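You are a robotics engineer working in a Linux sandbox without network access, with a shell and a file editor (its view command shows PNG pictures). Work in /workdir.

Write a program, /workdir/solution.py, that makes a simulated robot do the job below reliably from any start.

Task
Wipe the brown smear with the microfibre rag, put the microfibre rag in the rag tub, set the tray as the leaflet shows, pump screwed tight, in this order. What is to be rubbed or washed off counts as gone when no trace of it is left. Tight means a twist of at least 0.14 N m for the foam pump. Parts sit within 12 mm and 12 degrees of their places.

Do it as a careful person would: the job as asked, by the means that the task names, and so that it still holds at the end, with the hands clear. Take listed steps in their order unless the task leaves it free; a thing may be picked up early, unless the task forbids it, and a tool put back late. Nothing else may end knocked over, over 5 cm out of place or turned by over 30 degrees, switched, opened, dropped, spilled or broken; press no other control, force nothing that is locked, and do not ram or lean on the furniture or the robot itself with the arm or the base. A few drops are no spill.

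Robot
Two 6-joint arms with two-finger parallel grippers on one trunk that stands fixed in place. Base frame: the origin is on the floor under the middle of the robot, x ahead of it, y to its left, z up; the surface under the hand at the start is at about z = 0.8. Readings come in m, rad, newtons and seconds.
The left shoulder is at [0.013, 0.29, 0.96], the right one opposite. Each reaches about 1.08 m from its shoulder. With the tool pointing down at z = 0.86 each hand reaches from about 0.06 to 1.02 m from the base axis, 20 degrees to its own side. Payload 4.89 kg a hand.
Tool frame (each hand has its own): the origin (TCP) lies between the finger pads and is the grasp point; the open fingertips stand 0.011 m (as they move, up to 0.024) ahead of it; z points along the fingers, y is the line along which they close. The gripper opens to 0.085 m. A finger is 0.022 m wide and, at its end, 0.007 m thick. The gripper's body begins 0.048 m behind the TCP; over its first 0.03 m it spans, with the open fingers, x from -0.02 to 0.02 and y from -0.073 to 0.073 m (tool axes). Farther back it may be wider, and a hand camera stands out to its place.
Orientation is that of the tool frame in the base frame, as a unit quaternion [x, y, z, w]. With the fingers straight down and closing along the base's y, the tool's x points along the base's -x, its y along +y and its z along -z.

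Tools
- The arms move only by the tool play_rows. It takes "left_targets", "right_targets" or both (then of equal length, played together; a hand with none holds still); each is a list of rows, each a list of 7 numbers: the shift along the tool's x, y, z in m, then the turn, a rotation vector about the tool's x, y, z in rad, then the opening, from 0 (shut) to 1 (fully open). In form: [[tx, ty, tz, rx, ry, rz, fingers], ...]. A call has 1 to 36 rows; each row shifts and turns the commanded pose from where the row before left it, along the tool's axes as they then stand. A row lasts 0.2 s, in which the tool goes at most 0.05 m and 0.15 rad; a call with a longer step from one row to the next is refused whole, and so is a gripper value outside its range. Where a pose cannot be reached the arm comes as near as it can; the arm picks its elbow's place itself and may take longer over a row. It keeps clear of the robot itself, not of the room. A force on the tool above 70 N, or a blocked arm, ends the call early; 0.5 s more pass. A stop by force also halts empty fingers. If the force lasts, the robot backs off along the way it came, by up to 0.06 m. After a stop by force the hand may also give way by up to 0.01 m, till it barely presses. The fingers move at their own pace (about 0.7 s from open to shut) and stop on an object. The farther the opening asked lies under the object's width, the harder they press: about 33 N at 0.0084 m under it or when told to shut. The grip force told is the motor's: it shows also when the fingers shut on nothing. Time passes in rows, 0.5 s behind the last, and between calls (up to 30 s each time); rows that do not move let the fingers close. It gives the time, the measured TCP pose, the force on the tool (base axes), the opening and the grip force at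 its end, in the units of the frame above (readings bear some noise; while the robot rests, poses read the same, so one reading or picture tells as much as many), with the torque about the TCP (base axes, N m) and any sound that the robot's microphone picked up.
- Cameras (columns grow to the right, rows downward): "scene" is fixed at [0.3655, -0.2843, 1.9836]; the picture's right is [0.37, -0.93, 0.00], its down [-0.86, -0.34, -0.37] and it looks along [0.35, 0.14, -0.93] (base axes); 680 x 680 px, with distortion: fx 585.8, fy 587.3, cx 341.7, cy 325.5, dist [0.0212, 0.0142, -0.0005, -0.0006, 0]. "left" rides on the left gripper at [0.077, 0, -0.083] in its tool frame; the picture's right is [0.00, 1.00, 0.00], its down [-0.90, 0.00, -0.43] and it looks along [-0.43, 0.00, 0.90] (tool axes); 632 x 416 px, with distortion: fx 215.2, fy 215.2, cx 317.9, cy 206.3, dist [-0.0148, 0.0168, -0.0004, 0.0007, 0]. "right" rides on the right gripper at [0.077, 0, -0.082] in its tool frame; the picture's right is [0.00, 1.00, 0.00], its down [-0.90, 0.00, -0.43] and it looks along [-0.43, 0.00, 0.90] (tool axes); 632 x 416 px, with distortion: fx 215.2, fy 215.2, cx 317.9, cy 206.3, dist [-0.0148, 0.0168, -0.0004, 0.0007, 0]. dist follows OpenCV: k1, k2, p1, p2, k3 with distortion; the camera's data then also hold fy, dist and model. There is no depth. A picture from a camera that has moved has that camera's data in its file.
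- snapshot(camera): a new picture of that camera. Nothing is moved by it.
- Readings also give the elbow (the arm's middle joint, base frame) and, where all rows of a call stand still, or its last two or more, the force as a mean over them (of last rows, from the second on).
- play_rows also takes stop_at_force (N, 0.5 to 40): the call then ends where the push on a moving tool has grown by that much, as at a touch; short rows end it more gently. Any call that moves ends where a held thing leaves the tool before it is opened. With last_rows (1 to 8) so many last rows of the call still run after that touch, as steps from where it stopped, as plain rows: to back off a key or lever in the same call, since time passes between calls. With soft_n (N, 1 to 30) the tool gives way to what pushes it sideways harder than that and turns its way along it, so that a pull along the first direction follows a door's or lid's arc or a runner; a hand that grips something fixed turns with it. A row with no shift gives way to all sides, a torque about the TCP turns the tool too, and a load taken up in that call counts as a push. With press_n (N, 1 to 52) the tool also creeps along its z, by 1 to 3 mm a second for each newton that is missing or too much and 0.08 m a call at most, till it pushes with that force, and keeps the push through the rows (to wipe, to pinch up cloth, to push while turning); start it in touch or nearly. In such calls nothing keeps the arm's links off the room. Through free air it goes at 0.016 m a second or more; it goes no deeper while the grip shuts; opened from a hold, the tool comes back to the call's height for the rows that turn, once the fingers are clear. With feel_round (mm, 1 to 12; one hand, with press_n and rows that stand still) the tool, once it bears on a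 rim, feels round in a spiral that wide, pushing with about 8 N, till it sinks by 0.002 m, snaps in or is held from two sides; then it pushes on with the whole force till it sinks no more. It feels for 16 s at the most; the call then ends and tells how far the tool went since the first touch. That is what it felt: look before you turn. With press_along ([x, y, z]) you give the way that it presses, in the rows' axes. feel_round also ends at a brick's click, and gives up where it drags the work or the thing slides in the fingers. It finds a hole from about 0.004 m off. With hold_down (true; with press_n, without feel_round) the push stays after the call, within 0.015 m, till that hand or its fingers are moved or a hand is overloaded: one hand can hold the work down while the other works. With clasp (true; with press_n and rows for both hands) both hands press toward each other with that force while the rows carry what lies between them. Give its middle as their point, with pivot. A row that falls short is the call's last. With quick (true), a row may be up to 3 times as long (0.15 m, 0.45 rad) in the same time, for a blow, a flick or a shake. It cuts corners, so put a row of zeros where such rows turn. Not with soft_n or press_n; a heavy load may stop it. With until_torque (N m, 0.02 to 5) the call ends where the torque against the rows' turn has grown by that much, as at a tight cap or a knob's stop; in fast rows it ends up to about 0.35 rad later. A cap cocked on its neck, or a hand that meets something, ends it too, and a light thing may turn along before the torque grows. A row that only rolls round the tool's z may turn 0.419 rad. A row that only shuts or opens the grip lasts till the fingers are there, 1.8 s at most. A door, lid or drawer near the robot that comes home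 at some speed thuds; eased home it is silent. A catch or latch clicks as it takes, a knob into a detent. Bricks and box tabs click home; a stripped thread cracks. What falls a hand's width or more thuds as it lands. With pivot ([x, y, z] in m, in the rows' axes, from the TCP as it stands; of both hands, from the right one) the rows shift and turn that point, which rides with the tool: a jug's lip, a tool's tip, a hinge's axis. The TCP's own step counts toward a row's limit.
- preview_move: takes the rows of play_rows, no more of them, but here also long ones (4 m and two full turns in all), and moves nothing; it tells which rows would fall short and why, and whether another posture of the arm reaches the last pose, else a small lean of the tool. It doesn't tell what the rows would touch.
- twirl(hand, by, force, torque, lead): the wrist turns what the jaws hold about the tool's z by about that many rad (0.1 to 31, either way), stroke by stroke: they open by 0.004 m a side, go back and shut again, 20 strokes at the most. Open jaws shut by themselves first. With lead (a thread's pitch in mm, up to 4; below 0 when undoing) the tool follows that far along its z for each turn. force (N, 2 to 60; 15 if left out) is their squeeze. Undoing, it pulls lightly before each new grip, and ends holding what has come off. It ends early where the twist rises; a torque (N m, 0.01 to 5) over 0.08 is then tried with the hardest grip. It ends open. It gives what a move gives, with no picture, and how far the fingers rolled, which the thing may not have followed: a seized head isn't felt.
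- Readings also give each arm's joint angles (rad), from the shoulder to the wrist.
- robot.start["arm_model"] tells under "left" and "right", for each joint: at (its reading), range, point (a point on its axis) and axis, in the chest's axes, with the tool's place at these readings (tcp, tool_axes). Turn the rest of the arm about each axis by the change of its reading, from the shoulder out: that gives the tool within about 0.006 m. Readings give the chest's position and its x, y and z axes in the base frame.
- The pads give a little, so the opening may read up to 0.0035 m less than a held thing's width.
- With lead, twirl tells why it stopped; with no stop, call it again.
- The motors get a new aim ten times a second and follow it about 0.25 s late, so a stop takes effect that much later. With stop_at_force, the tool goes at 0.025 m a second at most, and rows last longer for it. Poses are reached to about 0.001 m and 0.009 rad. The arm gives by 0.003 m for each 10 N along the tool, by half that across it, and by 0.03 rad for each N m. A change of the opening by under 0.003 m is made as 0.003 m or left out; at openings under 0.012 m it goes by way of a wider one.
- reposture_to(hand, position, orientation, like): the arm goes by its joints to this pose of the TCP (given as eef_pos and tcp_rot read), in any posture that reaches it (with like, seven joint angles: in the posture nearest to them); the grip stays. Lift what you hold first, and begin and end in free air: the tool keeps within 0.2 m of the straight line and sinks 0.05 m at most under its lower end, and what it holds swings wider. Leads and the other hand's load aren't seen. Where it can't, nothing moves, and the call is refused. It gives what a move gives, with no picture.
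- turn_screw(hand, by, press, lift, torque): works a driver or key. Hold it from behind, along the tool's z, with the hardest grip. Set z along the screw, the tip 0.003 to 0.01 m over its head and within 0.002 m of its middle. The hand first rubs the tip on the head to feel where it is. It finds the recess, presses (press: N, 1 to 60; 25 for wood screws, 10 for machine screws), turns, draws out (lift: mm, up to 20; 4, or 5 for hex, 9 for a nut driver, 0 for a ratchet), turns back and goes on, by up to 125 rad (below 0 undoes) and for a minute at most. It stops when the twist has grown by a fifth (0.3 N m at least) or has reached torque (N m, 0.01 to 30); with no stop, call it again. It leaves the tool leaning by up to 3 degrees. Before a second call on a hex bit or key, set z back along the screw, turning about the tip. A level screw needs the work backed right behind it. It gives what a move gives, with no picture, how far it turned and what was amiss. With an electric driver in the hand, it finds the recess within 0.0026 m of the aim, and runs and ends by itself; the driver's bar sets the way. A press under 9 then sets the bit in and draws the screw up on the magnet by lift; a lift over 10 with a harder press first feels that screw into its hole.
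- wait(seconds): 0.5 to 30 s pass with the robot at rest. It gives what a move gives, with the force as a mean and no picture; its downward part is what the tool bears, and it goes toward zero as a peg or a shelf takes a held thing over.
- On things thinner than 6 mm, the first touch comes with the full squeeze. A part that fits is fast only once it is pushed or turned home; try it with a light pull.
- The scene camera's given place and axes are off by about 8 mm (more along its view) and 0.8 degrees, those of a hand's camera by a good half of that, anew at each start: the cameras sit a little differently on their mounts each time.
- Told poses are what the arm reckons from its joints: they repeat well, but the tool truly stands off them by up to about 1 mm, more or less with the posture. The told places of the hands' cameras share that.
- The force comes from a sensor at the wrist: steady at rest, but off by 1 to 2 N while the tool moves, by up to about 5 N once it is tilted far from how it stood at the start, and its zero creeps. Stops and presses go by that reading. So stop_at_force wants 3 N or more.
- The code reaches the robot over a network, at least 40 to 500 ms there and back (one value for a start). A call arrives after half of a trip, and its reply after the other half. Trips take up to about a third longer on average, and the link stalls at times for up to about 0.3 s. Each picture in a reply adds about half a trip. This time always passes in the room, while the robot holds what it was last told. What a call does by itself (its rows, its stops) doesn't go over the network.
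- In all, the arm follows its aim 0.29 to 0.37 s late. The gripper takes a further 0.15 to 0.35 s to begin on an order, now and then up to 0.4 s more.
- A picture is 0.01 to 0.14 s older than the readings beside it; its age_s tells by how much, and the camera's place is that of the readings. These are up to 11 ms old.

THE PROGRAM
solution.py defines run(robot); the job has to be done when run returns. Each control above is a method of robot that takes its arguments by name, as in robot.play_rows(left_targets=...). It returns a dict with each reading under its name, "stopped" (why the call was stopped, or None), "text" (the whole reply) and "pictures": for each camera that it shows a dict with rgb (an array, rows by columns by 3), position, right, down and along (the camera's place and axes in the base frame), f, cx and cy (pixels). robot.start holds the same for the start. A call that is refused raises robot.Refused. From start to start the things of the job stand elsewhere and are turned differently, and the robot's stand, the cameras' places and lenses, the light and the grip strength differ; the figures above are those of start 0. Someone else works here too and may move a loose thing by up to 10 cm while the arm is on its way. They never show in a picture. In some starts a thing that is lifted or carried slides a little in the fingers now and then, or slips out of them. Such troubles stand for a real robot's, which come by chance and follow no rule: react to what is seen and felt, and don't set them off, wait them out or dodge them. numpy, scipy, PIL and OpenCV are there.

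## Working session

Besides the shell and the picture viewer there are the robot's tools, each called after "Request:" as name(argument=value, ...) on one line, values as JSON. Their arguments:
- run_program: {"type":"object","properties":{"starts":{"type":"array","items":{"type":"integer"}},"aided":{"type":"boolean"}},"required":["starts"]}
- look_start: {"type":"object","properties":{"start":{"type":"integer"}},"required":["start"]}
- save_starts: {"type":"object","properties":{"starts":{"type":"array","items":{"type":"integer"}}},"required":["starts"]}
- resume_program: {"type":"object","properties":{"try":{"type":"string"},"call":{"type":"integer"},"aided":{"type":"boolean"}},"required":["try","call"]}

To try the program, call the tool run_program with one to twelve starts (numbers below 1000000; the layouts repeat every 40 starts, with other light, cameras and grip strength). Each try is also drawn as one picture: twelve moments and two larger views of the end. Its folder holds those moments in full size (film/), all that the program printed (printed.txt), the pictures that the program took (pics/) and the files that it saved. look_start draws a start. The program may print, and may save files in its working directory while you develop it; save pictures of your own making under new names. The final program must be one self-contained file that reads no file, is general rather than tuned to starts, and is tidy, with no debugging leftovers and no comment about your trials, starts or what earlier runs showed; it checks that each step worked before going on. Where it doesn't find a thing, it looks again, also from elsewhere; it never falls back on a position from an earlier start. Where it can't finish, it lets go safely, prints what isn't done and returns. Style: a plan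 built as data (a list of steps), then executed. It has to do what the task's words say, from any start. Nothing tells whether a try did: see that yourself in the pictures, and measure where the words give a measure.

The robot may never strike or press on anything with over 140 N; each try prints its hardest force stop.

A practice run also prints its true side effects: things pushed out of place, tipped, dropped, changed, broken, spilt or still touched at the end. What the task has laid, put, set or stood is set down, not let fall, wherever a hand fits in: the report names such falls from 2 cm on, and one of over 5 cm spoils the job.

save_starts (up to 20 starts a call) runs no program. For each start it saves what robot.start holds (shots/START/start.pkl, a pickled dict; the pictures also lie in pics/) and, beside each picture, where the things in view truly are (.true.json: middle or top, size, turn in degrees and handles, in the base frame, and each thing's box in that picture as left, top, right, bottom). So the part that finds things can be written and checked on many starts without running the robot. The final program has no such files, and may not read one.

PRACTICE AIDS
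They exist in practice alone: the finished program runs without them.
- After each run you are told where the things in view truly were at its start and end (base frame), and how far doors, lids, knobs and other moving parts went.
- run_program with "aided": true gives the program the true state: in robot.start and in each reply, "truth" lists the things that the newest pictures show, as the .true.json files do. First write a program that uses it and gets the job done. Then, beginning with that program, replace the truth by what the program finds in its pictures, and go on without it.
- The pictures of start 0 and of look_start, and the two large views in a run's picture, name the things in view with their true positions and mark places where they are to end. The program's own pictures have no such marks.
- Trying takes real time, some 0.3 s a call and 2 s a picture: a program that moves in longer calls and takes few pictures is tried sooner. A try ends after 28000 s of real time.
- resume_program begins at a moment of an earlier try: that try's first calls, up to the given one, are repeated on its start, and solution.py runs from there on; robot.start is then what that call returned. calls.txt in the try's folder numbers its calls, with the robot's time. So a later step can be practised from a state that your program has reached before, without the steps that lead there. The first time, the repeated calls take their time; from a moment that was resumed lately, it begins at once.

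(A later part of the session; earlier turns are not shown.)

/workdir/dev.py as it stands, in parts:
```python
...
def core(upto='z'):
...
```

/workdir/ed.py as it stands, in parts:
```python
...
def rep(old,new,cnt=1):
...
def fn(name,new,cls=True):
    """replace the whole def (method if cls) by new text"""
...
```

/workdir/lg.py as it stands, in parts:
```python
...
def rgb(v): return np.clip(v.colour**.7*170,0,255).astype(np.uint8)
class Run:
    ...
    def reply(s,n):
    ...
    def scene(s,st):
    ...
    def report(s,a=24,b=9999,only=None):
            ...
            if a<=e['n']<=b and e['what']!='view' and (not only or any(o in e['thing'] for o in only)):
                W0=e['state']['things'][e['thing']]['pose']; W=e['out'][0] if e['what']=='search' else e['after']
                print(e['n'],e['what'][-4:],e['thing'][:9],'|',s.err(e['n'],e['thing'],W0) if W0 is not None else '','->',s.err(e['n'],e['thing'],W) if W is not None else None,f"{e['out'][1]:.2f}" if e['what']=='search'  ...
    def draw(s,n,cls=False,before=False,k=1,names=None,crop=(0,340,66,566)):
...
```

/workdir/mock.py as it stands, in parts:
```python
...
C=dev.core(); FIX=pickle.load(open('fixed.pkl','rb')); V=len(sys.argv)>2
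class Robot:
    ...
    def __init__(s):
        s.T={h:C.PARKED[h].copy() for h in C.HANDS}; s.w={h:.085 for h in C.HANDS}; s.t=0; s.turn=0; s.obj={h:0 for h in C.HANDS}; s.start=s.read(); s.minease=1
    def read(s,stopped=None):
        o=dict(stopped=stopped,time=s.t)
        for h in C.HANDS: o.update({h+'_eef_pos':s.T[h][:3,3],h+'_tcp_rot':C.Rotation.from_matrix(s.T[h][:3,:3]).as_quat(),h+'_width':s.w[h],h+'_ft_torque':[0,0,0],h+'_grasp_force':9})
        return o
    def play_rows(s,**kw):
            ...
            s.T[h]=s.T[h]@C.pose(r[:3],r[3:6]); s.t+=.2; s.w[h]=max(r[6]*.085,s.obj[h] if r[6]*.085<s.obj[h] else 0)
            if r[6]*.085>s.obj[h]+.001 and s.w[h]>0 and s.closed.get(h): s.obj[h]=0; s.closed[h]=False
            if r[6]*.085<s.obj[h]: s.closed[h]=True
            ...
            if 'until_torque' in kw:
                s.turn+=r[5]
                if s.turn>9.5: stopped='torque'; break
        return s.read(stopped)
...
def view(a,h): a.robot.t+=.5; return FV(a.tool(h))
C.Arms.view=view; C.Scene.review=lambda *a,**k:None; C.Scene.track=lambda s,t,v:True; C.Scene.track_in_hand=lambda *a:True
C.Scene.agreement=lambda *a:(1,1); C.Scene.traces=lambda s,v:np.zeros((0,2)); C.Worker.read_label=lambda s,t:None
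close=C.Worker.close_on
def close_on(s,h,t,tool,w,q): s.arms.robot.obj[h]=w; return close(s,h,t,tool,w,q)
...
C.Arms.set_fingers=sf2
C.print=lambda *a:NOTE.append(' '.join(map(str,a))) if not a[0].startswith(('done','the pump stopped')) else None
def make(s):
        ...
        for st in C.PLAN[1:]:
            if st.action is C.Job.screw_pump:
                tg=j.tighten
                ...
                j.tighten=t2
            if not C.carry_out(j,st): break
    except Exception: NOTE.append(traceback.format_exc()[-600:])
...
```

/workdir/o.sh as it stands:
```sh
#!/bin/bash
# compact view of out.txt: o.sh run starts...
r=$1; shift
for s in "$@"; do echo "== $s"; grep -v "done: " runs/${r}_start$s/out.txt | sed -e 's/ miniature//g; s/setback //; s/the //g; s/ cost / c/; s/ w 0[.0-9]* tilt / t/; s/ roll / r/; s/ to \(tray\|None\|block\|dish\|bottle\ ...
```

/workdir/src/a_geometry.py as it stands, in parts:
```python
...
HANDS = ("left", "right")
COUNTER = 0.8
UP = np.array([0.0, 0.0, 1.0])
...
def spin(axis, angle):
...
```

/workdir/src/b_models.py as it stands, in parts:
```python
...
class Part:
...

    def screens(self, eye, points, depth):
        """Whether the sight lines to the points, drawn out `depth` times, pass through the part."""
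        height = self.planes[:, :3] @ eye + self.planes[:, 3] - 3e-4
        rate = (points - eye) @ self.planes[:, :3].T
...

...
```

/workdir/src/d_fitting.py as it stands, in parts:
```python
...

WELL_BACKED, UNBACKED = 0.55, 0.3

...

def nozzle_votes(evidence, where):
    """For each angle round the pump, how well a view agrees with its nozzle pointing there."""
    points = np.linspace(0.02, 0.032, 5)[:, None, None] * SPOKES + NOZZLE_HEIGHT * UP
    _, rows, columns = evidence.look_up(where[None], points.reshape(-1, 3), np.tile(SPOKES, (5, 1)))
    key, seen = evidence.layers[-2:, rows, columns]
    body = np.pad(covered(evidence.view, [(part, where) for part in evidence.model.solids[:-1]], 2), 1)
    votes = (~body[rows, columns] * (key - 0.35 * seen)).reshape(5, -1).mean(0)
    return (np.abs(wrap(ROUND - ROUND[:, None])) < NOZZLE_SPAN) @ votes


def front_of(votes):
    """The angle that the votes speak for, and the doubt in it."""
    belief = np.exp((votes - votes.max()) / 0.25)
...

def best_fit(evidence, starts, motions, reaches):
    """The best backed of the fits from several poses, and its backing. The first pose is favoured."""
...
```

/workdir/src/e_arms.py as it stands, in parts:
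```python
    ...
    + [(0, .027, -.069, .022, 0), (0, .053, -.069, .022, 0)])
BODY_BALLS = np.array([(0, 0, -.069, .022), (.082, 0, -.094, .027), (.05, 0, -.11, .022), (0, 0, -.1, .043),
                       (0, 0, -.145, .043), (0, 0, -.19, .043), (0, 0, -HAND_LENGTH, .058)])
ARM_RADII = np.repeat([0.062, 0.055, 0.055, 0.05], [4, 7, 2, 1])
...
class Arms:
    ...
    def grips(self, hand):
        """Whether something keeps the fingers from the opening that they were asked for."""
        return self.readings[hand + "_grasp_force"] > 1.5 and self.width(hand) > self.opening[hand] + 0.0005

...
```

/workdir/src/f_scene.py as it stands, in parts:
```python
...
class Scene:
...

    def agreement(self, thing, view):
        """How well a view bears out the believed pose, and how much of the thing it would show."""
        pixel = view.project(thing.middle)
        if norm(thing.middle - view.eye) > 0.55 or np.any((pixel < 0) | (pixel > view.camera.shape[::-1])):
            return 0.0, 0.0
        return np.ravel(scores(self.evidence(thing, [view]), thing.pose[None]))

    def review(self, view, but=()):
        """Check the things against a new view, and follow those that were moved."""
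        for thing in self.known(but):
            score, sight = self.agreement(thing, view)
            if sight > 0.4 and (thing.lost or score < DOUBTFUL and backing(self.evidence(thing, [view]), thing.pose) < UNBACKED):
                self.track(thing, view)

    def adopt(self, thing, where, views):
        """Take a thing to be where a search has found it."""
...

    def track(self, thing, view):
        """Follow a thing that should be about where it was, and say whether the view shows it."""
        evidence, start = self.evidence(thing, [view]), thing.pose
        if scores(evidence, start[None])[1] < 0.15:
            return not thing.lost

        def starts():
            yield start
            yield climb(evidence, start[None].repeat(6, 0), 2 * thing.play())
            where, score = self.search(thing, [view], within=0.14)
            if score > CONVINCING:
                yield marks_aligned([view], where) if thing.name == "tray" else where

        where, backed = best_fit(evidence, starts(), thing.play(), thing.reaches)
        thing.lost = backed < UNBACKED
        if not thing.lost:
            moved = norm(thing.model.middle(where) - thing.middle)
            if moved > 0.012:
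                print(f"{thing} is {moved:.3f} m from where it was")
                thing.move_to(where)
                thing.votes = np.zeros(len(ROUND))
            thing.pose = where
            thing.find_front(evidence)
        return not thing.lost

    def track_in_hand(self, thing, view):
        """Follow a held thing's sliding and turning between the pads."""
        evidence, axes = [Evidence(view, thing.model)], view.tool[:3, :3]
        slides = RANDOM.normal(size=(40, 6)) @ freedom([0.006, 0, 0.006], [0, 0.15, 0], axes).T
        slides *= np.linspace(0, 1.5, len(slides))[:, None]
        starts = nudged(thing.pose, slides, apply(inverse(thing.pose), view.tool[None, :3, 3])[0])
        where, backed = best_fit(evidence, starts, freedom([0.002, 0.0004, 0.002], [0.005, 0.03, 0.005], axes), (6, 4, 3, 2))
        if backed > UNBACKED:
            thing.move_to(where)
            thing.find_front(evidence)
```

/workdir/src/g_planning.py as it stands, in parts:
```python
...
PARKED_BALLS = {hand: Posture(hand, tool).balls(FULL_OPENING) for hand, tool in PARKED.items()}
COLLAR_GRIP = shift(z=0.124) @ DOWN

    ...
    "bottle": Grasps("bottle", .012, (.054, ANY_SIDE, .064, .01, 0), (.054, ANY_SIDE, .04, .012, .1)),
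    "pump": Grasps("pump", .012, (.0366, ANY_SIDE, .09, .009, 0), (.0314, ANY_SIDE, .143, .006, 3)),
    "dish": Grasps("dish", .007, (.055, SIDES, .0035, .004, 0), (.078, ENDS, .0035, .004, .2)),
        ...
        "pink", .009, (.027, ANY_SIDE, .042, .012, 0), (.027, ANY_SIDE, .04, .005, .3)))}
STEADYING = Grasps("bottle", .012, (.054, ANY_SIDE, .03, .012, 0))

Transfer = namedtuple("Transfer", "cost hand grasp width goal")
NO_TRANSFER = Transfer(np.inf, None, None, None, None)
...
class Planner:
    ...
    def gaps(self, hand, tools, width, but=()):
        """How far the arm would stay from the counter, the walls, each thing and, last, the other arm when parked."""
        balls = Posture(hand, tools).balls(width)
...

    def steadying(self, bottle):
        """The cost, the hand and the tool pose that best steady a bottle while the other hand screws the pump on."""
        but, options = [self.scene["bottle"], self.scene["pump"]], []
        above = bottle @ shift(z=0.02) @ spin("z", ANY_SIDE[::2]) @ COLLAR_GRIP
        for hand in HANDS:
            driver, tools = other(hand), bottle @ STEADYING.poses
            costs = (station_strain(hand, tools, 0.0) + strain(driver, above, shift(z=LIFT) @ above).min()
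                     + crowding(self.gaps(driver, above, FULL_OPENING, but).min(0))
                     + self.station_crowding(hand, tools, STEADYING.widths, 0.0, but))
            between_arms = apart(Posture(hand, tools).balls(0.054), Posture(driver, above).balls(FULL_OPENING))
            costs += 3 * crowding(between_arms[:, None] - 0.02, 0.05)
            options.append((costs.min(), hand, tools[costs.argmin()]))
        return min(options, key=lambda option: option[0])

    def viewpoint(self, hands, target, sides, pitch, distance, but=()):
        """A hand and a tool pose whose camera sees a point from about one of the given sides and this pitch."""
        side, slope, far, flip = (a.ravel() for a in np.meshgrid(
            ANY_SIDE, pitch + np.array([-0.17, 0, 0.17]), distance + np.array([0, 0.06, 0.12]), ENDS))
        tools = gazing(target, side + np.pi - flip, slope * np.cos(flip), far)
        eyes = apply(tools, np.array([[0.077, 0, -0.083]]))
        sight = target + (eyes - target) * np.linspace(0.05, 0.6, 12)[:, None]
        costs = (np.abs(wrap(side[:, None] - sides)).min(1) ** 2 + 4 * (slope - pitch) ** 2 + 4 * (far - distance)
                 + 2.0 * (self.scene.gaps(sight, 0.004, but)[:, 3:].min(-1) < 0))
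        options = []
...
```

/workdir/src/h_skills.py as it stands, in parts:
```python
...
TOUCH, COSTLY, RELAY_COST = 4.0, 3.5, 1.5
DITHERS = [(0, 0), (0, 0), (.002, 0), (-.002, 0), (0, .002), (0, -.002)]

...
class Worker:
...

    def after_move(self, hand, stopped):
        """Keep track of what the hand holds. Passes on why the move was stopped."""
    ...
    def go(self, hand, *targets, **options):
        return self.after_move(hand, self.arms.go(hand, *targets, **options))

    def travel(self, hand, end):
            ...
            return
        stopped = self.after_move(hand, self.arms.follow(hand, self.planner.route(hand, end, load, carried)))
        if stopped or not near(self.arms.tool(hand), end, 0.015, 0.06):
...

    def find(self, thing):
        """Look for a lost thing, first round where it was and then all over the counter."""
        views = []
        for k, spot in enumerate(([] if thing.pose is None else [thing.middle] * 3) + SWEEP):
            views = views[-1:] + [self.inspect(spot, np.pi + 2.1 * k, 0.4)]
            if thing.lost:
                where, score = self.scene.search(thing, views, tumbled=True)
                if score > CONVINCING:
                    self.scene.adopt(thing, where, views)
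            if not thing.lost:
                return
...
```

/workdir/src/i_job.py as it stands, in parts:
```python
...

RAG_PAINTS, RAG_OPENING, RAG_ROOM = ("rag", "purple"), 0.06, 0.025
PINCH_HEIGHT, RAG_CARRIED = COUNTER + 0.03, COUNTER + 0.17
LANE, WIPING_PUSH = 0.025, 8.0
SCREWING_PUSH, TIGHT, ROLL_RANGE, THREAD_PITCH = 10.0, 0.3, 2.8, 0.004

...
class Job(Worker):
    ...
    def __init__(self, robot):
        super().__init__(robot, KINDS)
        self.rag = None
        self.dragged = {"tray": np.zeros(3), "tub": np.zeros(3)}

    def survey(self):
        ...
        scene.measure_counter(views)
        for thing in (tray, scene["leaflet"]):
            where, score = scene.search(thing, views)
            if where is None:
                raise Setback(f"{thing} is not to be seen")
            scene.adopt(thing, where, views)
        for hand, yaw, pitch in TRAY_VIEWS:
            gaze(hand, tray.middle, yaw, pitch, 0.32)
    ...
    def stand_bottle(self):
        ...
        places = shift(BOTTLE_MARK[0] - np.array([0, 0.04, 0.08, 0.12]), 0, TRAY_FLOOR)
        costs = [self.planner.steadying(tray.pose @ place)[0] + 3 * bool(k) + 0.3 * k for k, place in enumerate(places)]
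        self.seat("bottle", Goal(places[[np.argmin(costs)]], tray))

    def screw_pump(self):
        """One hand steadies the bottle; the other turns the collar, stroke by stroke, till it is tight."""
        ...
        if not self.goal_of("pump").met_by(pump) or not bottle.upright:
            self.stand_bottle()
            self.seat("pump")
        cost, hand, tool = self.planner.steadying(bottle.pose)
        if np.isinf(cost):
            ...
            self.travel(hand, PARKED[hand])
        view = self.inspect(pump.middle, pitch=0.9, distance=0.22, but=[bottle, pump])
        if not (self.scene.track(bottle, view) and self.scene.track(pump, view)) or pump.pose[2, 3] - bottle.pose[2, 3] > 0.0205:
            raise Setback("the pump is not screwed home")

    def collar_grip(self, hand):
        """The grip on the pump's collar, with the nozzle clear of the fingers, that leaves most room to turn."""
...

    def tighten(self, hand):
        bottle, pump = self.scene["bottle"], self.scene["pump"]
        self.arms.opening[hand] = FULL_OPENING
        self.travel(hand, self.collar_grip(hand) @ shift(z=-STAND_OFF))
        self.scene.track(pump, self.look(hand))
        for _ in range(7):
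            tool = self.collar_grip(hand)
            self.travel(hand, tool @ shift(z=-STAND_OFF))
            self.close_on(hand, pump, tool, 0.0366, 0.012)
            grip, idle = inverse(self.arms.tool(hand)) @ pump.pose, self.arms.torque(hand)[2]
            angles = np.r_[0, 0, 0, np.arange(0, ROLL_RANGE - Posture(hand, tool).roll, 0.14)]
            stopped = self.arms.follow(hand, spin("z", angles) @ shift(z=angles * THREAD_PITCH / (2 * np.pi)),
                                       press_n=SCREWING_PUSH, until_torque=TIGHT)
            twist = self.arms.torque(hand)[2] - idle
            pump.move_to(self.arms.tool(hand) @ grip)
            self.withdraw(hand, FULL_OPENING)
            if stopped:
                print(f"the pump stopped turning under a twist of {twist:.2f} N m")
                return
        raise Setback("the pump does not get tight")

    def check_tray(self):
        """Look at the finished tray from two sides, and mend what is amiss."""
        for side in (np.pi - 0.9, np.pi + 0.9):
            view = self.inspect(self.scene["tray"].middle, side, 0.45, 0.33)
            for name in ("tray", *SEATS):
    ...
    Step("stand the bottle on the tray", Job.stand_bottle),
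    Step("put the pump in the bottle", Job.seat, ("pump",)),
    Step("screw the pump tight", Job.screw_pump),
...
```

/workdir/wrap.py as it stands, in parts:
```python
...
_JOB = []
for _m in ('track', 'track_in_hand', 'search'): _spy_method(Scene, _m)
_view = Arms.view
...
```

View /workdir/v/a.png

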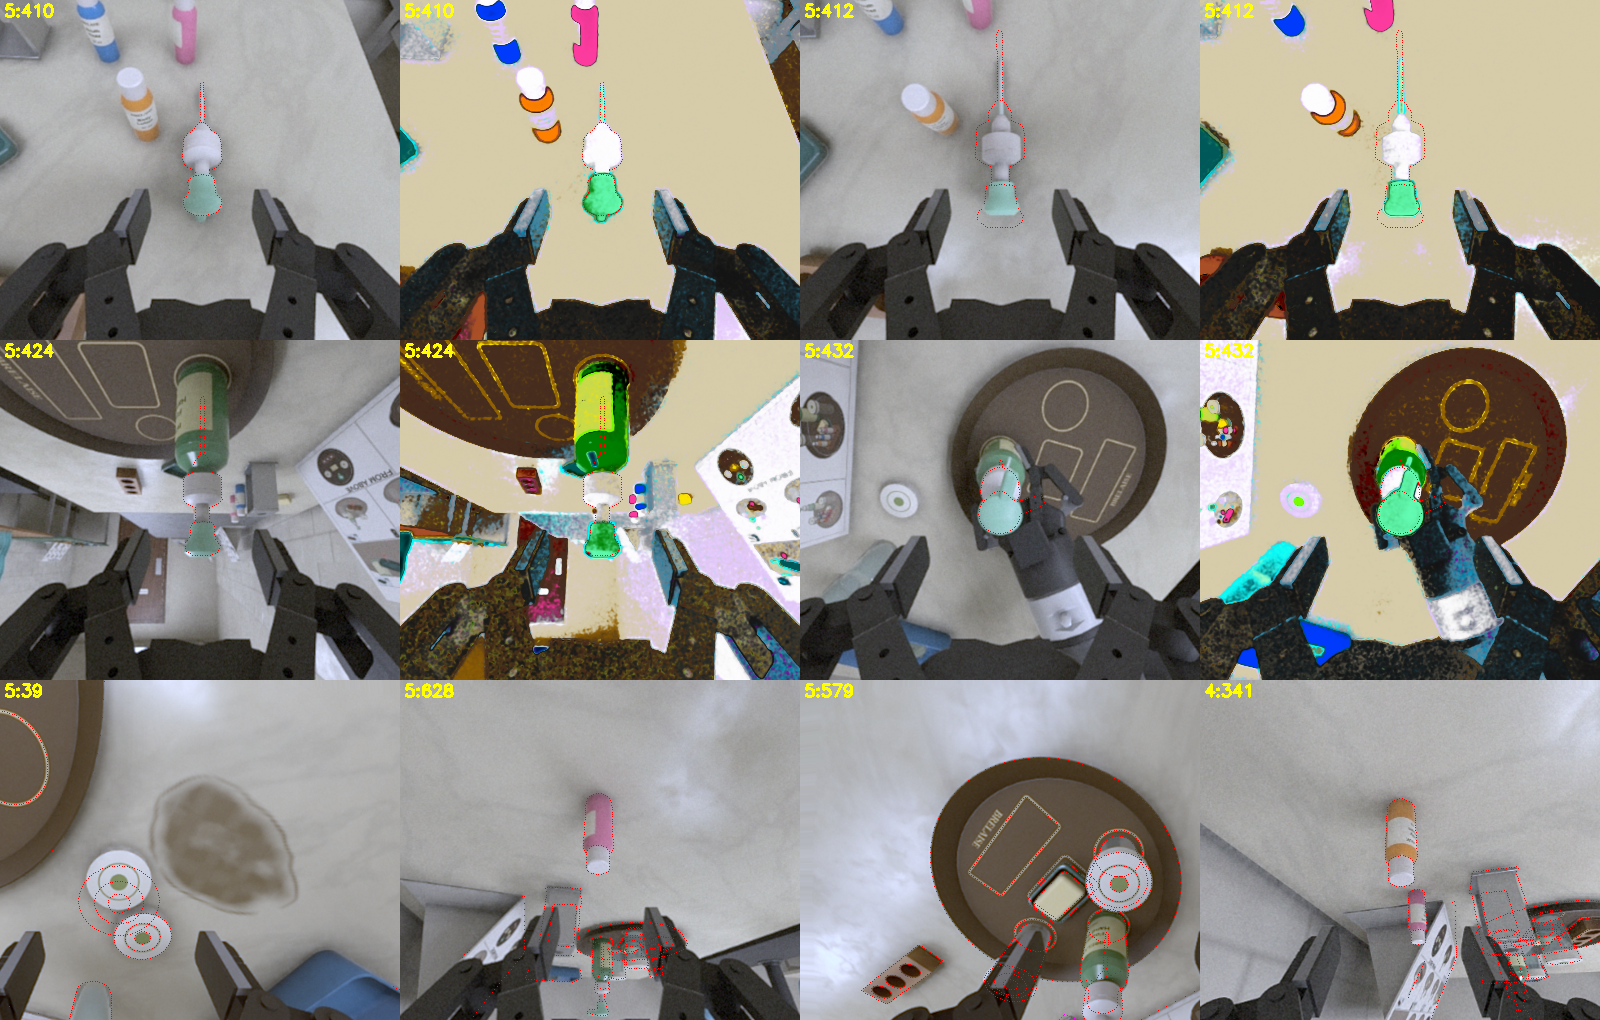

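```bash
cd /workdir && export OMP_NUM_THREADS=1
cat > t1.py <<'E'
from ed import *
# --- hand model, grip test
rep('(0, 0, -.1, .043),\n','(0, 0, -.1, .043), (-.03, 0, -.1, .026),\n')
rep('''return self.readings[hand + "_grasp_force"] > 1.5 and self.width(hand) > self.opening[hand] + 0.0005''','''return self.width(hand) > self.opening[hand] + 0.0015''')
fn('after_move','''
    def after_move(self, stopped):
        """Keep track of what is held. Passes on why the move was stopped."""
        thing, slipped = self.held, "left the tool" in (stopped or "")
        if thing:
            thing.move_to(self.arms.tool(self.hand) @ self.grip)
            if slipped or not self.arms.grips(self.hand):
                thing.move_to(thing.model.grounded(thing.pose, COUNTER))
                thing.lost, self.held = True, None
                raise Setback(f"{thing} has slipped out of the fingers")
        if self.has_rag and (slipped or self.arms.width(self.hand) < 0.0012):
            self.has_rag = False
            raise Setback("the rag has slipped out of the fingers")
        return stopped
''')
rep('self.after_move(hand, self.arms.go(','self.after_move(self.arms.go(')
rep('self.after_move(hand, self.arms.follow(','self.after_move(self.arms.follow(')
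# --- nozzle
fn('nozzle_votes','''
def nozzle_votes(evidence, where):
    """For each angle round the pump, how well a view agrees with its nozzle pointing there."""
    points = (np.linspace(0.021, 0.032, 5)[:, None, None] * SPOKES + NOZZLE_HEIGHT * UP).reshape(-1, 3)
    _, rows, columns = evidence.look_up(where[None], points, points)
    key, seen = evidence.layers[-2:, rows, columns]
    eye = apply(inverse(where), evidence.view.eye[None])[0]
    hidden = np.any([part.screens(eye, points, 10.0 if "mint" in part.paints else 1.0, 0.002)
                     for part in evidence.model.solids[:-1]], axis=0)
    votes = (~hidden * (key - 0.35 * seen)).reshape(5, -1).mean(0) - 0.1 * (SPOKES @ where[2, :3]).clip(0)
    return (np.abs(wrap(ROUND - ROUND[:, None])) < NOZZLE_SPAN) @ votes
''',False)
rep('def screens(self, eye, points, depth):','def screens(self, eye, points, depth, margin=3e-4):')
rep('self.planes[:, 3] - 3e-4','self.planes[:, 3] - margin')
# --- tracking
fn('best_fit','''
def best_fit(evidence, starts, motions, reaches, favour=0.0):
    """The best backed of the fits from several poses, and its backing. The first pose may be favoured."""
    fits = []
    for start in starts:
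        where = fitted(evidence, start, motions, reaches)
        fits.append((where, backing(evidence, where)))
        if fits[-1][1] + favour > 0.75:
            break
    return max(fits, key=lambda fit: fit[1] + favour * (fit is fits[0]))
''',False)
rep('WELL_BACKED, UNBACKED = 0.55, 0.3','WELL_BACKED, UNBACKED = 0.5, 0.3')
fn('agreement','''
    def agreement(self, thing, view):
        """How well a view from near and above bears out the believed pose, and how much of the thing it would show."""
        pixel, sight = view.project(thing.middle), view.eye - thing.middle
        if norm(sight) > min(0.5, 2 * sight[2]) or np.any((pixel < 0) | (pixel > view.camera.shape[::-1])):
            return 0.0, 0.0
        return np.ravel(scores(self.evidence(thing, [view]), thing.pose[None]))
''')
fn('review','''
    def review(self, view, but=()):
        """Check the things against a new view, and follow those that were moved."""
        for thing in self.known(but):
            score, sight = self.agreement(thing, view)
            if sight > 0.6 and (thing.lost or score < DOUBTFUL and backing(self.evidence(thing, [view]), thing.pose) < UNBACKED):
                self.track(thing, view)
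''')
fn('adopt','''
    def locate(self, thing, views, tumbled=False):
        """Search the views for a thing, and say whether it is found."""
        where, score = self.search(thing, views, tumbled=tumbled)
        if score > CONVINCING / 2:
            starts = [where] + [thing.pose] * (thing.pose is not None)
            thing.move_to(where)
            evidence = self.evidence(thing, views)
            where, backed = best_fit(evidence, starts, thing.play(len(views)), thing.reaches)
            thing.move_to(where)
            thing.lost, thing.votes = score < CONVINCING and backed < UNBACKED, np.zeros(len(ROUND))
            thing.find_front(evidence)
        return not thing.lost
''')
fn('refit','')
fn('track','''
    def track(self, thing, view):
        """Follow a thing that should be about where it was, and say whether it is still known."""
        evidence, start = self.evidence(thing, [view]), thing.pose
        if scores(evidence, start[None])[1] < 0.15 or (thing.lost and thing.kind == "pump"):
            return not thing.lost

        def starts():
            yield start
            yield climb(evidence, start[None].repeat(6, 0), 2 * thing.play())
            where, score = self.search(thing, [view], within=0.14)
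            if score > CONVINCING:
                yield marks_aligned([view], where) if thing.name == "tray" else where

        where, backed = best_fit(evidence, starts(), thing.play(), thing.reaches, 0.2 * (not thing.lost))
        moved = norm(thing.model.middle(where) - thing.middle)
        thing.lost = backed < (WELL_BACKED if thing.lost or moved > 0.012 else UNBACKED)
        if not thing.lost:
            if moved > 0.012:
                print(f"{thing} is {moved:.3f} m from where it was")
                thing.move_to(where)
                thing.lost, thing.votes = thing.kind == "pump", np.zeros(len(ROUND))
            thing.pose = where
            thing.find_front(evidence)
        return not thing.lost
''')
fn('track_in_hand','''
    def track_in_hand(self, thing, view):
        """Measure how a held thing sits. It is only taken to have slid or turned where that fits clearly better."""
        evidence, axes, reaches = [Evidence(view, thing.model)], view.tool[:3, :3], (6, 4, 3, 2)
        where, backed = best_fit(evidence, [thing.pose], freedom([0.0015, 0.0015, 0], 0), reaches)
        slides = RANDOM.normal(size=(24, 6)) @ freedom([0.006, 0, 0.006], [0, 0.15, 0], axes).T
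        slides *= np.linspace(0, 1.5, len(slides))[:, None]
        starts = nudged(thing.pose, slides, apply(inverse(thing.pose), view.tool[None, :3, 3])[0])
        play = freedom([0.002, 0.0006, 0.002], [0.005, 0.03, 0.005], axes)
        slid, better = best_fit(evidence, starts, play, reaches, 0.2)
        if max(backed, better) > UNBACKED:
            thing.move_to(slid if better > backed + 0.07 * (thing.kind != "pump") else where)
            thing.find_front(evidence)
''')
rep('''        for thing in (tray, scene["leaflet"]):
            where, score = scene.search(thing, views)
            if where is None:
                raise Setback(f"{thing} is not to be seen")
            scene.adopt(thing, where, views)
''','''        if not scene.locate(tray, views):
            raise Setback("the tray is not to be seen")
        scene.locate(scene["leaflet"], views)
''')
rep('''            where, score = scene.search(thing, views)
            if score > CONVINCING / 2:
                scene.adopt(thing, where, views)
''','''            scene.locate(thing, views)
''')
fn('find','''
    def find(self, thing):
        """Look for a lost thing, first round where it was and then all over the counter."""
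        views = []
        for k, spot in enumerate(([] if thing.pose is None else [thing.middle] * 3) + SWEEP):
            views = views[-1:] + [self.inspect(spot, np.pi + 2.1 * k, 0.5, 0.22 if k < 2 else 0.3, [thing])]
            if not thing.lost or (k or thing.kind != "pump") and self.scene.locate(thing, views, tumbled=True):
                return
        raise Setback(f"{thing} is nowhere to be seen")
''')
rep('DITHERS = [(0, 0), (0, 0), (.002, 0), (-.002, 0), (0, .002), (0, -.002)]','DITHERS = 0.002 * np.array([(0, 0), (1, 0), (-1, 0), (0, 1), (0, -1), (1, 1), (-1, -1), (1, -1), (-1, 1)])')
rep('RAG_PAINTS, RAG_OPENING, RAG_ROOM = ("rag", "purple")','RAG_PAINTS, RAG_OPENING, RAG_ROOM = ("rag", "purple", "leaf")')
# --- screwing
rep('COLLAR_GRIP = shift(z=0.124) @ DOWN','COLLAR_GRIP, COLLAR_WIDTH, COLLAR_OPENING = shift(z=0.124) @ DOWN, 0.0366, 0.056')
rep('(.0366, ANY_SIDE, .09, .009, 0)','(COLLAR_WIDTH, ANY_SIDE, .09, .009, 0)')
fn('steadying','''
    def steadying(self, bottle):
        """The cost, the hand and the tool pose that best steady a bottle while the other hand screws the pump on."""
        def profile(balls):
            return np.stack([norm(balls[..., :2] - bottle[:2, 3]), balls[..., 2]], -1).reshape(-1, 2)

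        but, options = [self.scene["bottle"], self.scene["pump"]], []
        above = bottle @ shift(z=0.017) @ spin("z", ANY_SIDE[::2]) @ COLLAR_GRIP
        swept = apply(shift(z=[0, 0.015, 0.03, 0.05]) @ above[0], hand_balls(COLLAR_OPENING))
        radii = BALL_RADII[:swept.shape[1]]
        for hand in HANDS:
            driver, tools = other(hand), bottle @ STEADYING.poses
            costs = (station_strain(hand, tools, 0.0) + strain(driver, above, shift(z=LIFT) @ above).min()
                     + crowding(self.gaps(driver, above, COLLAR_OPENING, but).min(0))
                     + self.station_crowding(hand, tools, STEADYING.widths, 0.0, but))
            balls = Posture(hand, tools).balls(0.054)
            between_arms = apart(balls, Posture(driver, above).balls(COLLAR_OPENING))
            between_hands = (cdist(profile(balls), profile(swept)) - np.tile(radii, len(swept))).min(1)
            between_hands = (between_hands.reshape(len(tools), -1) - BALL_RADII).min(1)
            costs += 3 * crowding(np.c_[between_arms - 0.02, 2 * between_hands - 0.01], 0.05)
            options.append((costs.min(), hand, tools[costs.argmin()]))
        return min(options, key=lambda option: option[0])
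''')
rep('SCREWING_PUSH, TIGHT, ROLL_RANGE, THREAD_PITCH = 10.0, 0.3, 2.8, 0.004','SCREWING_PUSH, TIGHT, ROLL_RANGE = 10.0, 0.25, 2.8\nTHREAD_PITCH, THREAD_TURN = 0.004, 3 * np.pi')
rep('''        self.rag = None
''','''        self.rag, self.screwed = None, 0.0
''')
rep('''        view = self.inspect(pump.middle, pitch=0.9, distance=0.22, but=[bottle, pump])
        if not (self.scene.track(bottle, view) and self.scene.track(pump, view)) or pump.pose[2, 3] - bottle.pose[2, 3] > 0.0205:
            raise Setback("the pump is not screwed home")
''','')
rep('''            self.stand_bottle()
            self.seat("pump")
''','''            self.stand_bottle()
            self.insert_pump()
''')
rep('''    def screw_pump(self):''','''    def insert_pump(self):
        """Take a close look at how the pump lies, and put it in the bottle."""
        self.scene["pump"].lost, self.screwed = True, 0.0
        self.seat("pump")

    def screw_pump(self):''')
rep('Job.seat, ("pump",)),','Job.insert_pump),')
fn('collar_grip','''
    def collar_grip(self, hand, sense):
        """The grip on the collar, with the nozzle clear of the fingers, that leaves most room to turn; and that room."""
        bottle, pump = self.scene["bottle"], self.scene["pump"]
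        foot = raised(bottle.pose[:2, 3], pump.pose[2, 3])
        tools = pose(foot) @ spin("z", heading(pump.pose[:3, 0]) + ENDS) @ COLLAR_GRIP
        rooms = ROLL_RANGE - sense * Posture(hand, tools).roll
        best = np.argmax(rooms * (rooms < 2 * ROLL_RANGE))
        return tools[best], rooms[best]

    def stroke(self, hand, angle, screwing):
        """Grip the collar, turn it by up to an angle and let go. Gives the turn made and the twist at its end.

        When `screwing`, the hand follows the thread and stops at a good twist. Else it holds the pump clear of it.
        """
        arms, pump = self.arms, self.scene["pump"]
        tool, room = self.collar_grip(hand, np.sign(angle))
        self.travel(hand, tool @ shift(z=-STAND_OFF))
        self.close_on(hand, pump, tool, COLLAR_WIDTH, GRASPS["pump"].squeeze)
        start, idle = arms.tool(hand), arms.torque(hand)[2]
        angle = np.clip(angle, -room, room)
        angles = np.r_[0, 0, 0, np.linspace(0, angle, int(abs(angle) / ROW_TURN) + 2)]
        if screwing:
            stopped = arms.follow(hand, spin("z", angles) @ shift(z=angles * THREAD_PITCH / (2 * np.pi)),
                                  press_n=SCREWING_PUSH, until_torque=TIGHT)
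            for _ in range(12 * bool(stopped)):
                arms.follow(hand, spin("z", np.array([0, 0.02, 0.02, 0.02])))
                if arms.torque(hand)[2] - idle > TIGHT:
                    break
        else:
            arms.follow(hand, shift(z=np.r_[0, np.full(len(angles) - 2, -0.007), 0]) @ spin("z", np.r_[angles[1:], angle]))
        twist = arms.torque(hand)[2] - idle
        turned = Posture(hand, arms.tool(hand)).roll - Posture(hand, start).roll
        pump.move_to(arms.tool(hand) @ inverse(start) @ pump.pose)
        self.withdraw(hand, COLLAR_OPENING)
        return turned, twist
''')
fn('tighten','''
    def tighten(self, hand):
        """Set the nozzle so that the thread will leave it at the front, and screw the pump home."""
        bottle, pump = self.scene["bottle"], self.scene["pump"]
        self.arms.opening[hand] = COLLAR_OPENING
        self.travel(hand, self.collar_grip(hand, 1)[0] @ shift(z=-STAND_OFF))
        pump.votes = 0.1 * pump.votes
        if not self.scene.track(pump, self.look(hand)):
            raise Setback("the pump is not in the bottle")
        for _ in range(10):
            amiss = wrap(heading(pump.pose[:3, 0]) - heading(bottle.pose[:3, 0]) - THREAD_TURN)
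            if not self.screwed and abs(amiss) > 0.08:
                self.stroke(hand, amiss, screwing=False)
                continue
            turned, twist = self.stroke(hand, THREAD_TURN, screwing=True)
            self.screwed += turned
            if twist > TIGHT and self.screwed > THREAD_TURN - 1.0:
                print(f"the pump is tight after {self.screwed:.1f} rad, under a twist of {twist:.2f} N m")
                return
            if twist > TIGHT:
                while self.screwed > 0.1:
                    self.screwed += min(self.stroke(hand, -self.screwed, screwing=True)[0], -0.1)
                self.screwed = 0.0
        raise Setback("the pump does not get tight")
''')
t=open('mock.py').read()
t=t.replace("h+'_ft_torque':[0,0,0]","h+'_ft_torque':[0,0,.3*(s.turn>9.4 and s.w[h]<.04 and s.twisting)]").replace("s.t=0; s.turn=0;","s.t=0; s.turn=0; s.twisting=False;").replace("s.turn+=r[5]","s.turn+=r[5]; s.twisting=True").replace("s.turn>9.5","s.turn>9.4").replace("s.obj[h]=0; s.closed[h]=False","s.obj[h]=0; s.closed[h]=False; s.twisting=False")
t=t.replace("C.Scene.agreement=","C.Scene.locate=lambda s,t,v,**k:setattr(t,'lost',False) or True; C.Scene.agreement=").replace("'the pump stopped'","'the pump is tight'")
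a=t.index("            if st.action is C.Job.screw_pump"); b=t.index("            if not C.carry_out"); t=t[:a]+t[b:]
open('mock.py','w').write(t)
t=open('wrap.py').read().replace("('track', 'track_in_hand', 'search')","('track', 'track_in_hand', 'locate')"); open('wrap.py','w').write(t)
t=open('lg.py').read().replace("W=e['out'][0] if e['what']=='search' else e['after']","W=e['after']").replace("""f"{e['out'][1]:.2f}" if e['what']=='search' else '' if e['out'] else 'LOST'""","""'' if e['out'] or e['what']=='track_in_hand' else 'LOST'"""); open('lg.py','w').write(t)
E
python t1.py && (python mock.py 'range(0,40,2)' > m0.txt & python mock.py 'range(1,40,2)' > m1.txt; wait; sort -n m0.txt m1.txt | cut -c1-230)
```

```text
0 201s cpu 5 ease 0.3 setback (screw the pump tight): the two hands cannot get at the bottle
1 219s cpu 11 ease 0.4 pump:r c2.0 t2 aside; setback (screw the pump tight): the two hands cannot get at the bottle
2 222s cpu 8 ease 0.6 pump:r c7.4 t30 aside; setback (screw the pump tight): the two hands cannot get at the bottle
3 245s cpu 9 ease 1.0 drag tray [-0.01 -0.04]; drag tray [-0.01 -0.04]; drag tray [0.02 0.08]; pump:r c2.5 t7 aside; setback (screw the pump tight): the two hands cannot get at the bottle
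4 198s cpu 5 ease 1.0 setback (screw the pump tight): the two hands cannot get at the bottle
5 200s cpu 5 ease 0.5 setback (screw the pump tight): the two hands cannot get at the bottle
6 227s cpu 6 ease 0.8 drag tub [0.   0.04]; drag tub [-0.   -0.04]; setback (screw the pump tight): the two hands cannot get at the bottle
7 218s cpu 6 ease 1.0 setback (screw the pump tight): the two hands cannot get at the bottle
8 196s cpu 6 ease 0.9 setback (screw the pump tight): the two hands cannot get at the bottle
9 215s cpu 6 ease 0.8 setback (screw the pump tight): the two hands cannot get at the bottle
10 223s cpu 6 ease 1.0 drag tub [-0.    0.04]; drag tub [ 0.   -0.04]; setback (screw the pump tight): the two hands cannot get at the bottle
11 194s cpu 4 ease 0.5 pump:r c3.3 t15; setback (screw the pump tight): the two hands cannot get at the bottle
12 195s cpu 5 ease 0.8 setback (screw the pump tight): the two hands cannot get at the bottle
13 201s cpu 5 ease 0.1 pump:r c2.9 t30; setback (screw the pump tight): the two hands cannot get at the bottle
14 216s cpu 6 ease 0.1 pump:r c3.1 t16; setback (screw the pump tight): the two hands cannot get at the bottle
15 190s cpu 5 ease 1.0 setback (screw the pump tight): the two hands cannot get at the bottle
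16 195s cpu 5 ease 0.5 setback (screw the pump tight): the two hands cannot get at the bottle
17 199s cpu 7 ease 1.0 pump:r c7.9 t31 aside; setback (screw the pump tight): the two hands cannot get at the bottle
18 222s cpu 8 ease 1.0 pump:r c2.4 t3 aside; setback (screw the pump tight): the two hands cannot get at the bottle
19 189s cpu 5 ease -0.0 pump:r c3.3 t30; setback (screw the pump tight): the two hands cannot get at the bottle
20 194s cpu 5 ease 0.2 pump:r c2.6 t8; setback (screw the pump tight): the two hands cannot get at the bottle
21 172s cpu 5 ease 1.0 drag tub [0.02 0.03]; drag tub [-0.02 -0.03]; setback (put the pump in the bottle): there is no way to grip the pump
22 221s cpu 8 ease 0.8 pump:r c6.7 t31 aside; setback (screw the pump tight): the two hands cannot get at the bottle
23 206s cpu 5 ease 0.7 setback (screw the pump tight): the two hands cannot get at the bottle
24 192s cpu 6 ease 0.8 setback (screw the pump tight): the two hands cannot get at the bottle
25 218s cpu 7 ease 0.2 bottle:r c1.5 t30 aside; setback (screw the pump tight): the two hands cannot get at the bottle
26 193s cpu 6 ease 0.5 setback (screw the pump tight): the two hands cannot get at the bottle
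27 165s cpu 6 ease 1.0 setback (put the pump in the bottle): there is no way to grip the pump
28 246s cpu 10 ease -0.1 bottle:r c1.3 t20 aside; pump:r c3.7 t23; setback (screw the pump tight): the two hands cannot get at the bottle
29 243s cpu 6 ease 0.9 drag tub [-0.    0.04]; drag tub [-0.    0.04]; drag tub [ 0.01 -0.08]; setback (screw the pump tight): the two hands cannot get at the bottle
30 198s cpu 5 ease 1.0 setback (screw the pump tight): the two hands cannot get at the bottle
31 219s cpu 6 ease 0.9 setback (screw the pump tight): the two hands cannot get at the bottle
32 224s cpu 7 ease 0.7 pump:r c5.4 t15 aside; setback (screw the pump tight): the two hands cannot get at the bottle
33 216s cpu 5 ease 0.2 setback (screw the pump tight): the two hands cannot get at the bottle
34 247s cpu 8 ease 0.2 pump:r c2.7 t22 aside; setback (screw the pump tight): the two hands cannot get at the bottle
35 190s cpu 4 ease 0.5 setback (screw the pump tight): the two hands cannot get at the bottle
36 192s cpu 4 ease 0.2 pump:r c2.5 t16; setback (screw the pump tight): the two hands cannot get at the bottle
37 222s cpu 7 ease 0.1 bottle:r c1.6 t30 aside; setback (screw the pump tight): the two hands cannot get at the bottle
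38 217s cpu 5 ease 0.8 setback (screw the pump tight): the two hands cannot get at the bottle
39 169s cpu 5 ease 0.7 setback (put the pump in the bottle): there is no way to grip the pump
```

```bash
cd /workdir && export OMP_NUM_THREADS=1 && cat > t1.py <<'E'
import dev,numpy as np
C=dev.core()
pr=lambda b:np.stack([C.norm(b[...,:2]),b[...,2]],-1).reshape(-1,2)
sw=C.apply(C.shift(z=[0,.015,.03,.05])@C.shift(z=.017)@C.COLLAR_GRIP,C.hand_balls(.056)); rad=C.BALL_RADII[:sw.shape[1]]
for low in (.02,.03,.04,.05):
  G=C.Grasps('bottle',.012,(.054,[0.],low,.012,0)); out=[]
  for T in G.poses:
    b=C.apply(T,C.hand_balls(.054)); D=C.cdist(pr(b),pr(sw))-np.tile(rad,4)-rad[:,None]; i,j=np.unravel_index(D.argmin(),D.shape)
    out.append(f"{np.degrees(C.lean(T@C.DOWN))*np.sign(T[2,0]):.0f}:{D.min()*1000:.0f}/{(b[:,2]-rad).min()*1000:.0f}")
  print(low,' '.join(out))
E
python t1.py
```

```text
0.02 -110:73/-109 -100:75/-93 -90:69/-78 -80:51/-57 -70:34/-35 -60:17/-11 -50:1/12 50:-25/21 60:-29/21 70:-8/17 80:16/-4 90:39/-27 100:56/-69 110:72/-109
0.03 -110:63/-99 -100:65/-83 -90:63/-68 -80:46/-47 -70:30/-25 -60:15/-1 -50:-4/22 50:-25/31 60:-37/31 70:-14/27 80:10/6 90:33/-17 100:53/-59 110:63/-99
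0.04 -110:53/-89 -100:55/-73 -90:55/-58 -80:42/-37 -70:28/-15 -60:8/9 -50:-12/32 50:-32/41 60:-34/41 70:-17/37 80:5/16 90:27/-7 100:48/-49 110:53/-89
0.05 -110:43/-79 -100:45/-63 -90:46/-48 -80:35/-27 -70:22/-5 -60:2/19 -50:-18/42 -40:-37/51 -30:-53/51 30:-53/51 40:-36/51 50:-34/51 60:-36/51 70:-21/47 80:2/26 90:23/3 100:42/-39 110:43/-79
```

```bash
cd /workdir && export OMP_NUM_THREADS=1 && cat > t1.py <<'E'
from lg import *
for r in ('017_start0','017_start4','017_start5'):
  R=Run(r)
  for n in [n for n in R.log if 'other arm' in (R.log[n]['reply'].get('stopped') or '')][:3]:
    o=R.reply(n); p=R.reply(n-1); A=C.Arms(types.SimpleNamespace(start=o)); L,T=A.tool('left'),A.tool('right')
    tips=C.apply(C.inverse(L)@T,np.array([(x,y,.011) for x in(-.011,.011) for y in(-.0495,.0495)])); tip=tips[tips[:,2].argsort()[:2]]
    F=np.array(o['right_contact_force'])-p['right_contact_force']; M=np.array(o['right_ft_torque'])-p['right_ft_torque']
    print(r[9:],n,'tips',tip.round(3).tolist(),'F right (left frame)',(F@L[:3,:3]).round(1),'F tool',(F@T[:3,:3]).round(1),'M tool',(M@T[:3,:3]).round(2))
R=Run('017_start5'); v=R.view(432); im=cv2.resize(rgb(v),None,fx=3,fy=3,interpolation=cv2.INTER_CUBIC); A=C.Arms(types.SimpleNamespace(start=R.reply(432)))
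for c,r in list(zip(A.balls('left'),C.BALL_RADII))[42:50]:
    cv2.polylines(im,[cv2.convexHull(((v.project(c+r*C.BALL)+.5)*3).astype(np.int32))],True,(255,0,0),1)
save('v/a.png',im[400:1200,750:1500])
E
python t1.py
```

```text
0 133 tips [[-0.051, -0.003, -0.1], [-0.055, -0.024, -0.096]] F right (left frame) [-0.6 -0.3 -0.6] F tool [ 0.3  0.2 -0.8] M tool [ 0.07 -0.08  0.02]
0 149 tips [[-0.051, -0.002, -0.102], [-0.055, -0.024, -0.097]] F right (left frame) [-1.1 -0.1  0.3] F tool [ 0.3 -0.9 -0.6] M tool [-0.06 -0.03 -0.  ]
0 165 tips [[-0.051, -0.002, -0.099], [-0.055, -0.023, -0.095]] F right (left frame) [-1.  -0.3  0.6] F tool [ 0.6 -1.  -0.4] M tool [-0.05 -0.07 -0.01]
4 178 tips [[-0.052, -0.015, -0.099], [-0.059, -0.034, -0.091]] F right (left frame) [ 0.3 -0.4 -0.2] F tool [0.2 0.5 0.1] M tool [ 0.06 -0.06  0.02]
4 193 tips [[-0.051, -0.017, -0.096], [-0.059, -0.035, -0.087]] F right (left frame) [-0.4 -0.2  0.3] F tool [ 0.5 -0.3 -0.1] M tool [-0.02 -0.01 -0.02]
4 208 tips [[-0.051, -0.017, -0.096], [-0.058, -0.036, -0.087]] F right (left frame) [-0.4 -0.5  0.8] F tool [ 0.9 -0.4  0.2] M tool [ 0.02 -0.02 -0.03]
5 441 tips [[-0.051, -0.003, -0.098], [-0.053, 0.019, -0.096]] F right (left frame) [-0.3  0.3  1.1] F tool [-0.5 -1.   0.5] M tool [-0.13  0.04  0.03]
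5 457 tips [[-0.051, 0.008, -0.099], [-0.057, 0.028, -0.093]] F right (left frame) [ 1.6 -1.  -0.1] F tool [1.4 0.6 1.1] M tool [ 0.07 -0.19  0.02]
5 472 tips [[-0.051, 0.008, -0.098], [-0.056, 0.029, -0.091]] F right (left frame) [ 0.5  0.  -0.3] F tool [0.2 0.5 0.2] M tool [ 0.13 -0.12  0.04]
```

View /workdir/v/a.png

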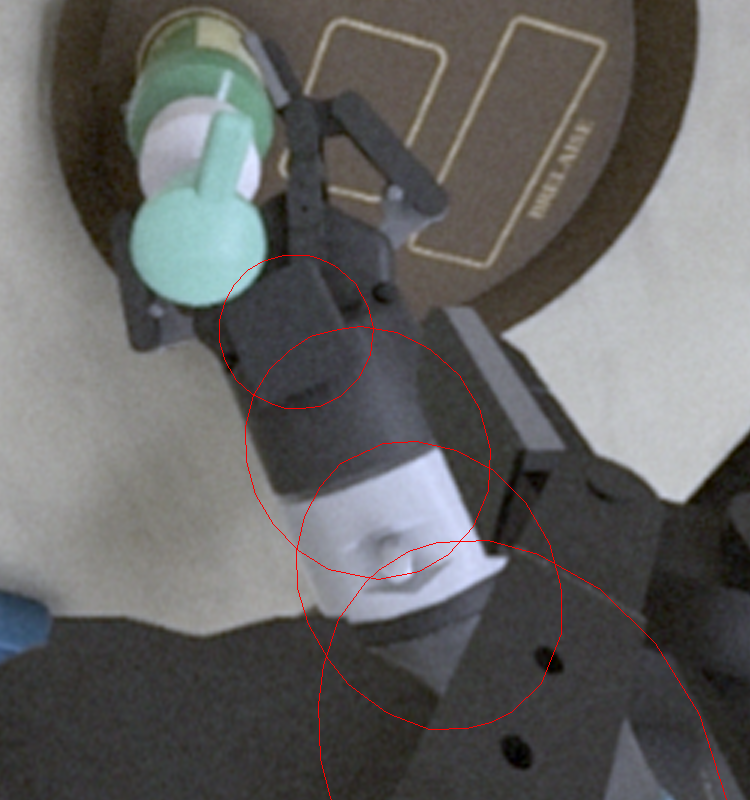

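```bash
cd /workdir && export OMP_NUM_THREADS=1 && cat > t1.py <<'E'
from ed import *
rep('(0, 0, -.1, .043), (-.03, 0, -.1, .026),\n','(0, 0, -.1, .043),\n')
rep('0.0366, 0.056','0.0366, 0.052')
rep('(.054, ANY_SIDE, .03, .012, 0))\n\nTransfer','*((.054, ANY_SIDE, low, .012, 0) for low in (.024, .032, .042)))\n\nTransfer')
rep('np.c_[between_arms - 0.02, 2 * between_hands - 0.01], 0.05)','np.c_[between_arms - 0.02, 3 * between_hands - 0.01], 0.05)')
E
python t1.py && (python mock.py 'range(0,40,2)' > m0.txt & python mock.py 'range(1,40,2)' > m1.txt; wait; sort -n m0.txt m1.txt | sed 's/drag t[a-z]* \[[^]]*\];/D/g' | cut -c1-170)
```

```text
0 603s cpu 15 ease 0.3 
1 599s cpu 17 ease 0.4 pump:r c2.0 t2 aside
2 617s cpu 18 ease -0.0 pump:r c7.4 t30 aside
3 613s cpu 14 ease 0.2 D D D pump:r c2.5 t7 aside
4 575s cpu 15 ease 0.2 
5 594s cpu 12 ease 0.5 
6 666s cpu 19 ease 0.6 D D bottle:l c2.5 t40
7 587s cpu 15 ease 0.4 
8 588s cpu 16 ease 0.0 
9 601s cpu 15 ease -0.1 
10 602s cpu 13 ease -0.0 D drag tub [ 0.   -0.04]
11 548s cpu 13 ease 0.3 pump:r c3.3 t15
12 564s cpu 13 ease 0.2 
13 581s cpu 13 ease 0.1 pump:r c2.9 t30
14 606s cpu 14 ease -0.0 pump:r c3.1 t16
15 566s cpu 13 ease 0.1 
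16 584s cpu 12 ease -0.1 
17 568s cpu 16 ease 0.0 pump:r c7.9 t31 aside; dish:r c2.6 t50
18 604s cpu 19 ease 0.0 pump:r c2.4 t3 aside
19 582s cpu 16 ease -0.1 pump:r c3.3 t30
20 577s cpu 15 ease 0.6 pump:r c2.6 t8
21 173s cpu 9 ease 1.0 D D setback (put the pump in the bottle): there is no way to grip the pump
22 600s cpu 18 ease 0.5 pump:r c6.7 t31 aside
23 634s cpu 18 ease 0.4 orange mi:r c2.8 t50 aside
24 588s cpu 16 ease -0.0 
25 605s cpu 17 ease -0.1 bottle:r c1.5 t30 aside
26 215s cpu 11 ease 0.5 setback (screw the pump tight): no free way for the right hand
27 165s cpu 8 ease 1.0 setback (put the pump in the bottle): there is no way to grip the pump
28 630s cpu 24 ease -0.0 bottle:r c1.3 t20 aside; pump:r c3.7 t23
29 633s cpu 16 ease 0.7 D D drag tub [ 0.01 -0.08]
30 584s cpu 15 ease 0.0 
31 592s cpu 15 ease 0.6 
32 648s cpu 20 ease -0.1 pump:r c5.4 t15 aside; soap:r c2.3 t10 aside
33 613s cpu 14 ease -0.0 
34 620s cpu 20 ease -0.1 pump:r c2.7 t22 aside
35 605s cpu 15 ease 0.4 dish:r c1.4 t10 aside
36 553s cpu 17 ease -0.1 pump:r c2.5 t16
37 614s cpu 16 ease 0.2 bottle:r c1.6 t30 aside
38 588s cpu 16 ease 0.7 
39 169s cpu 10 ease 0.7 setback (put the pump in the bottle): there is no way to grip the pump
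```

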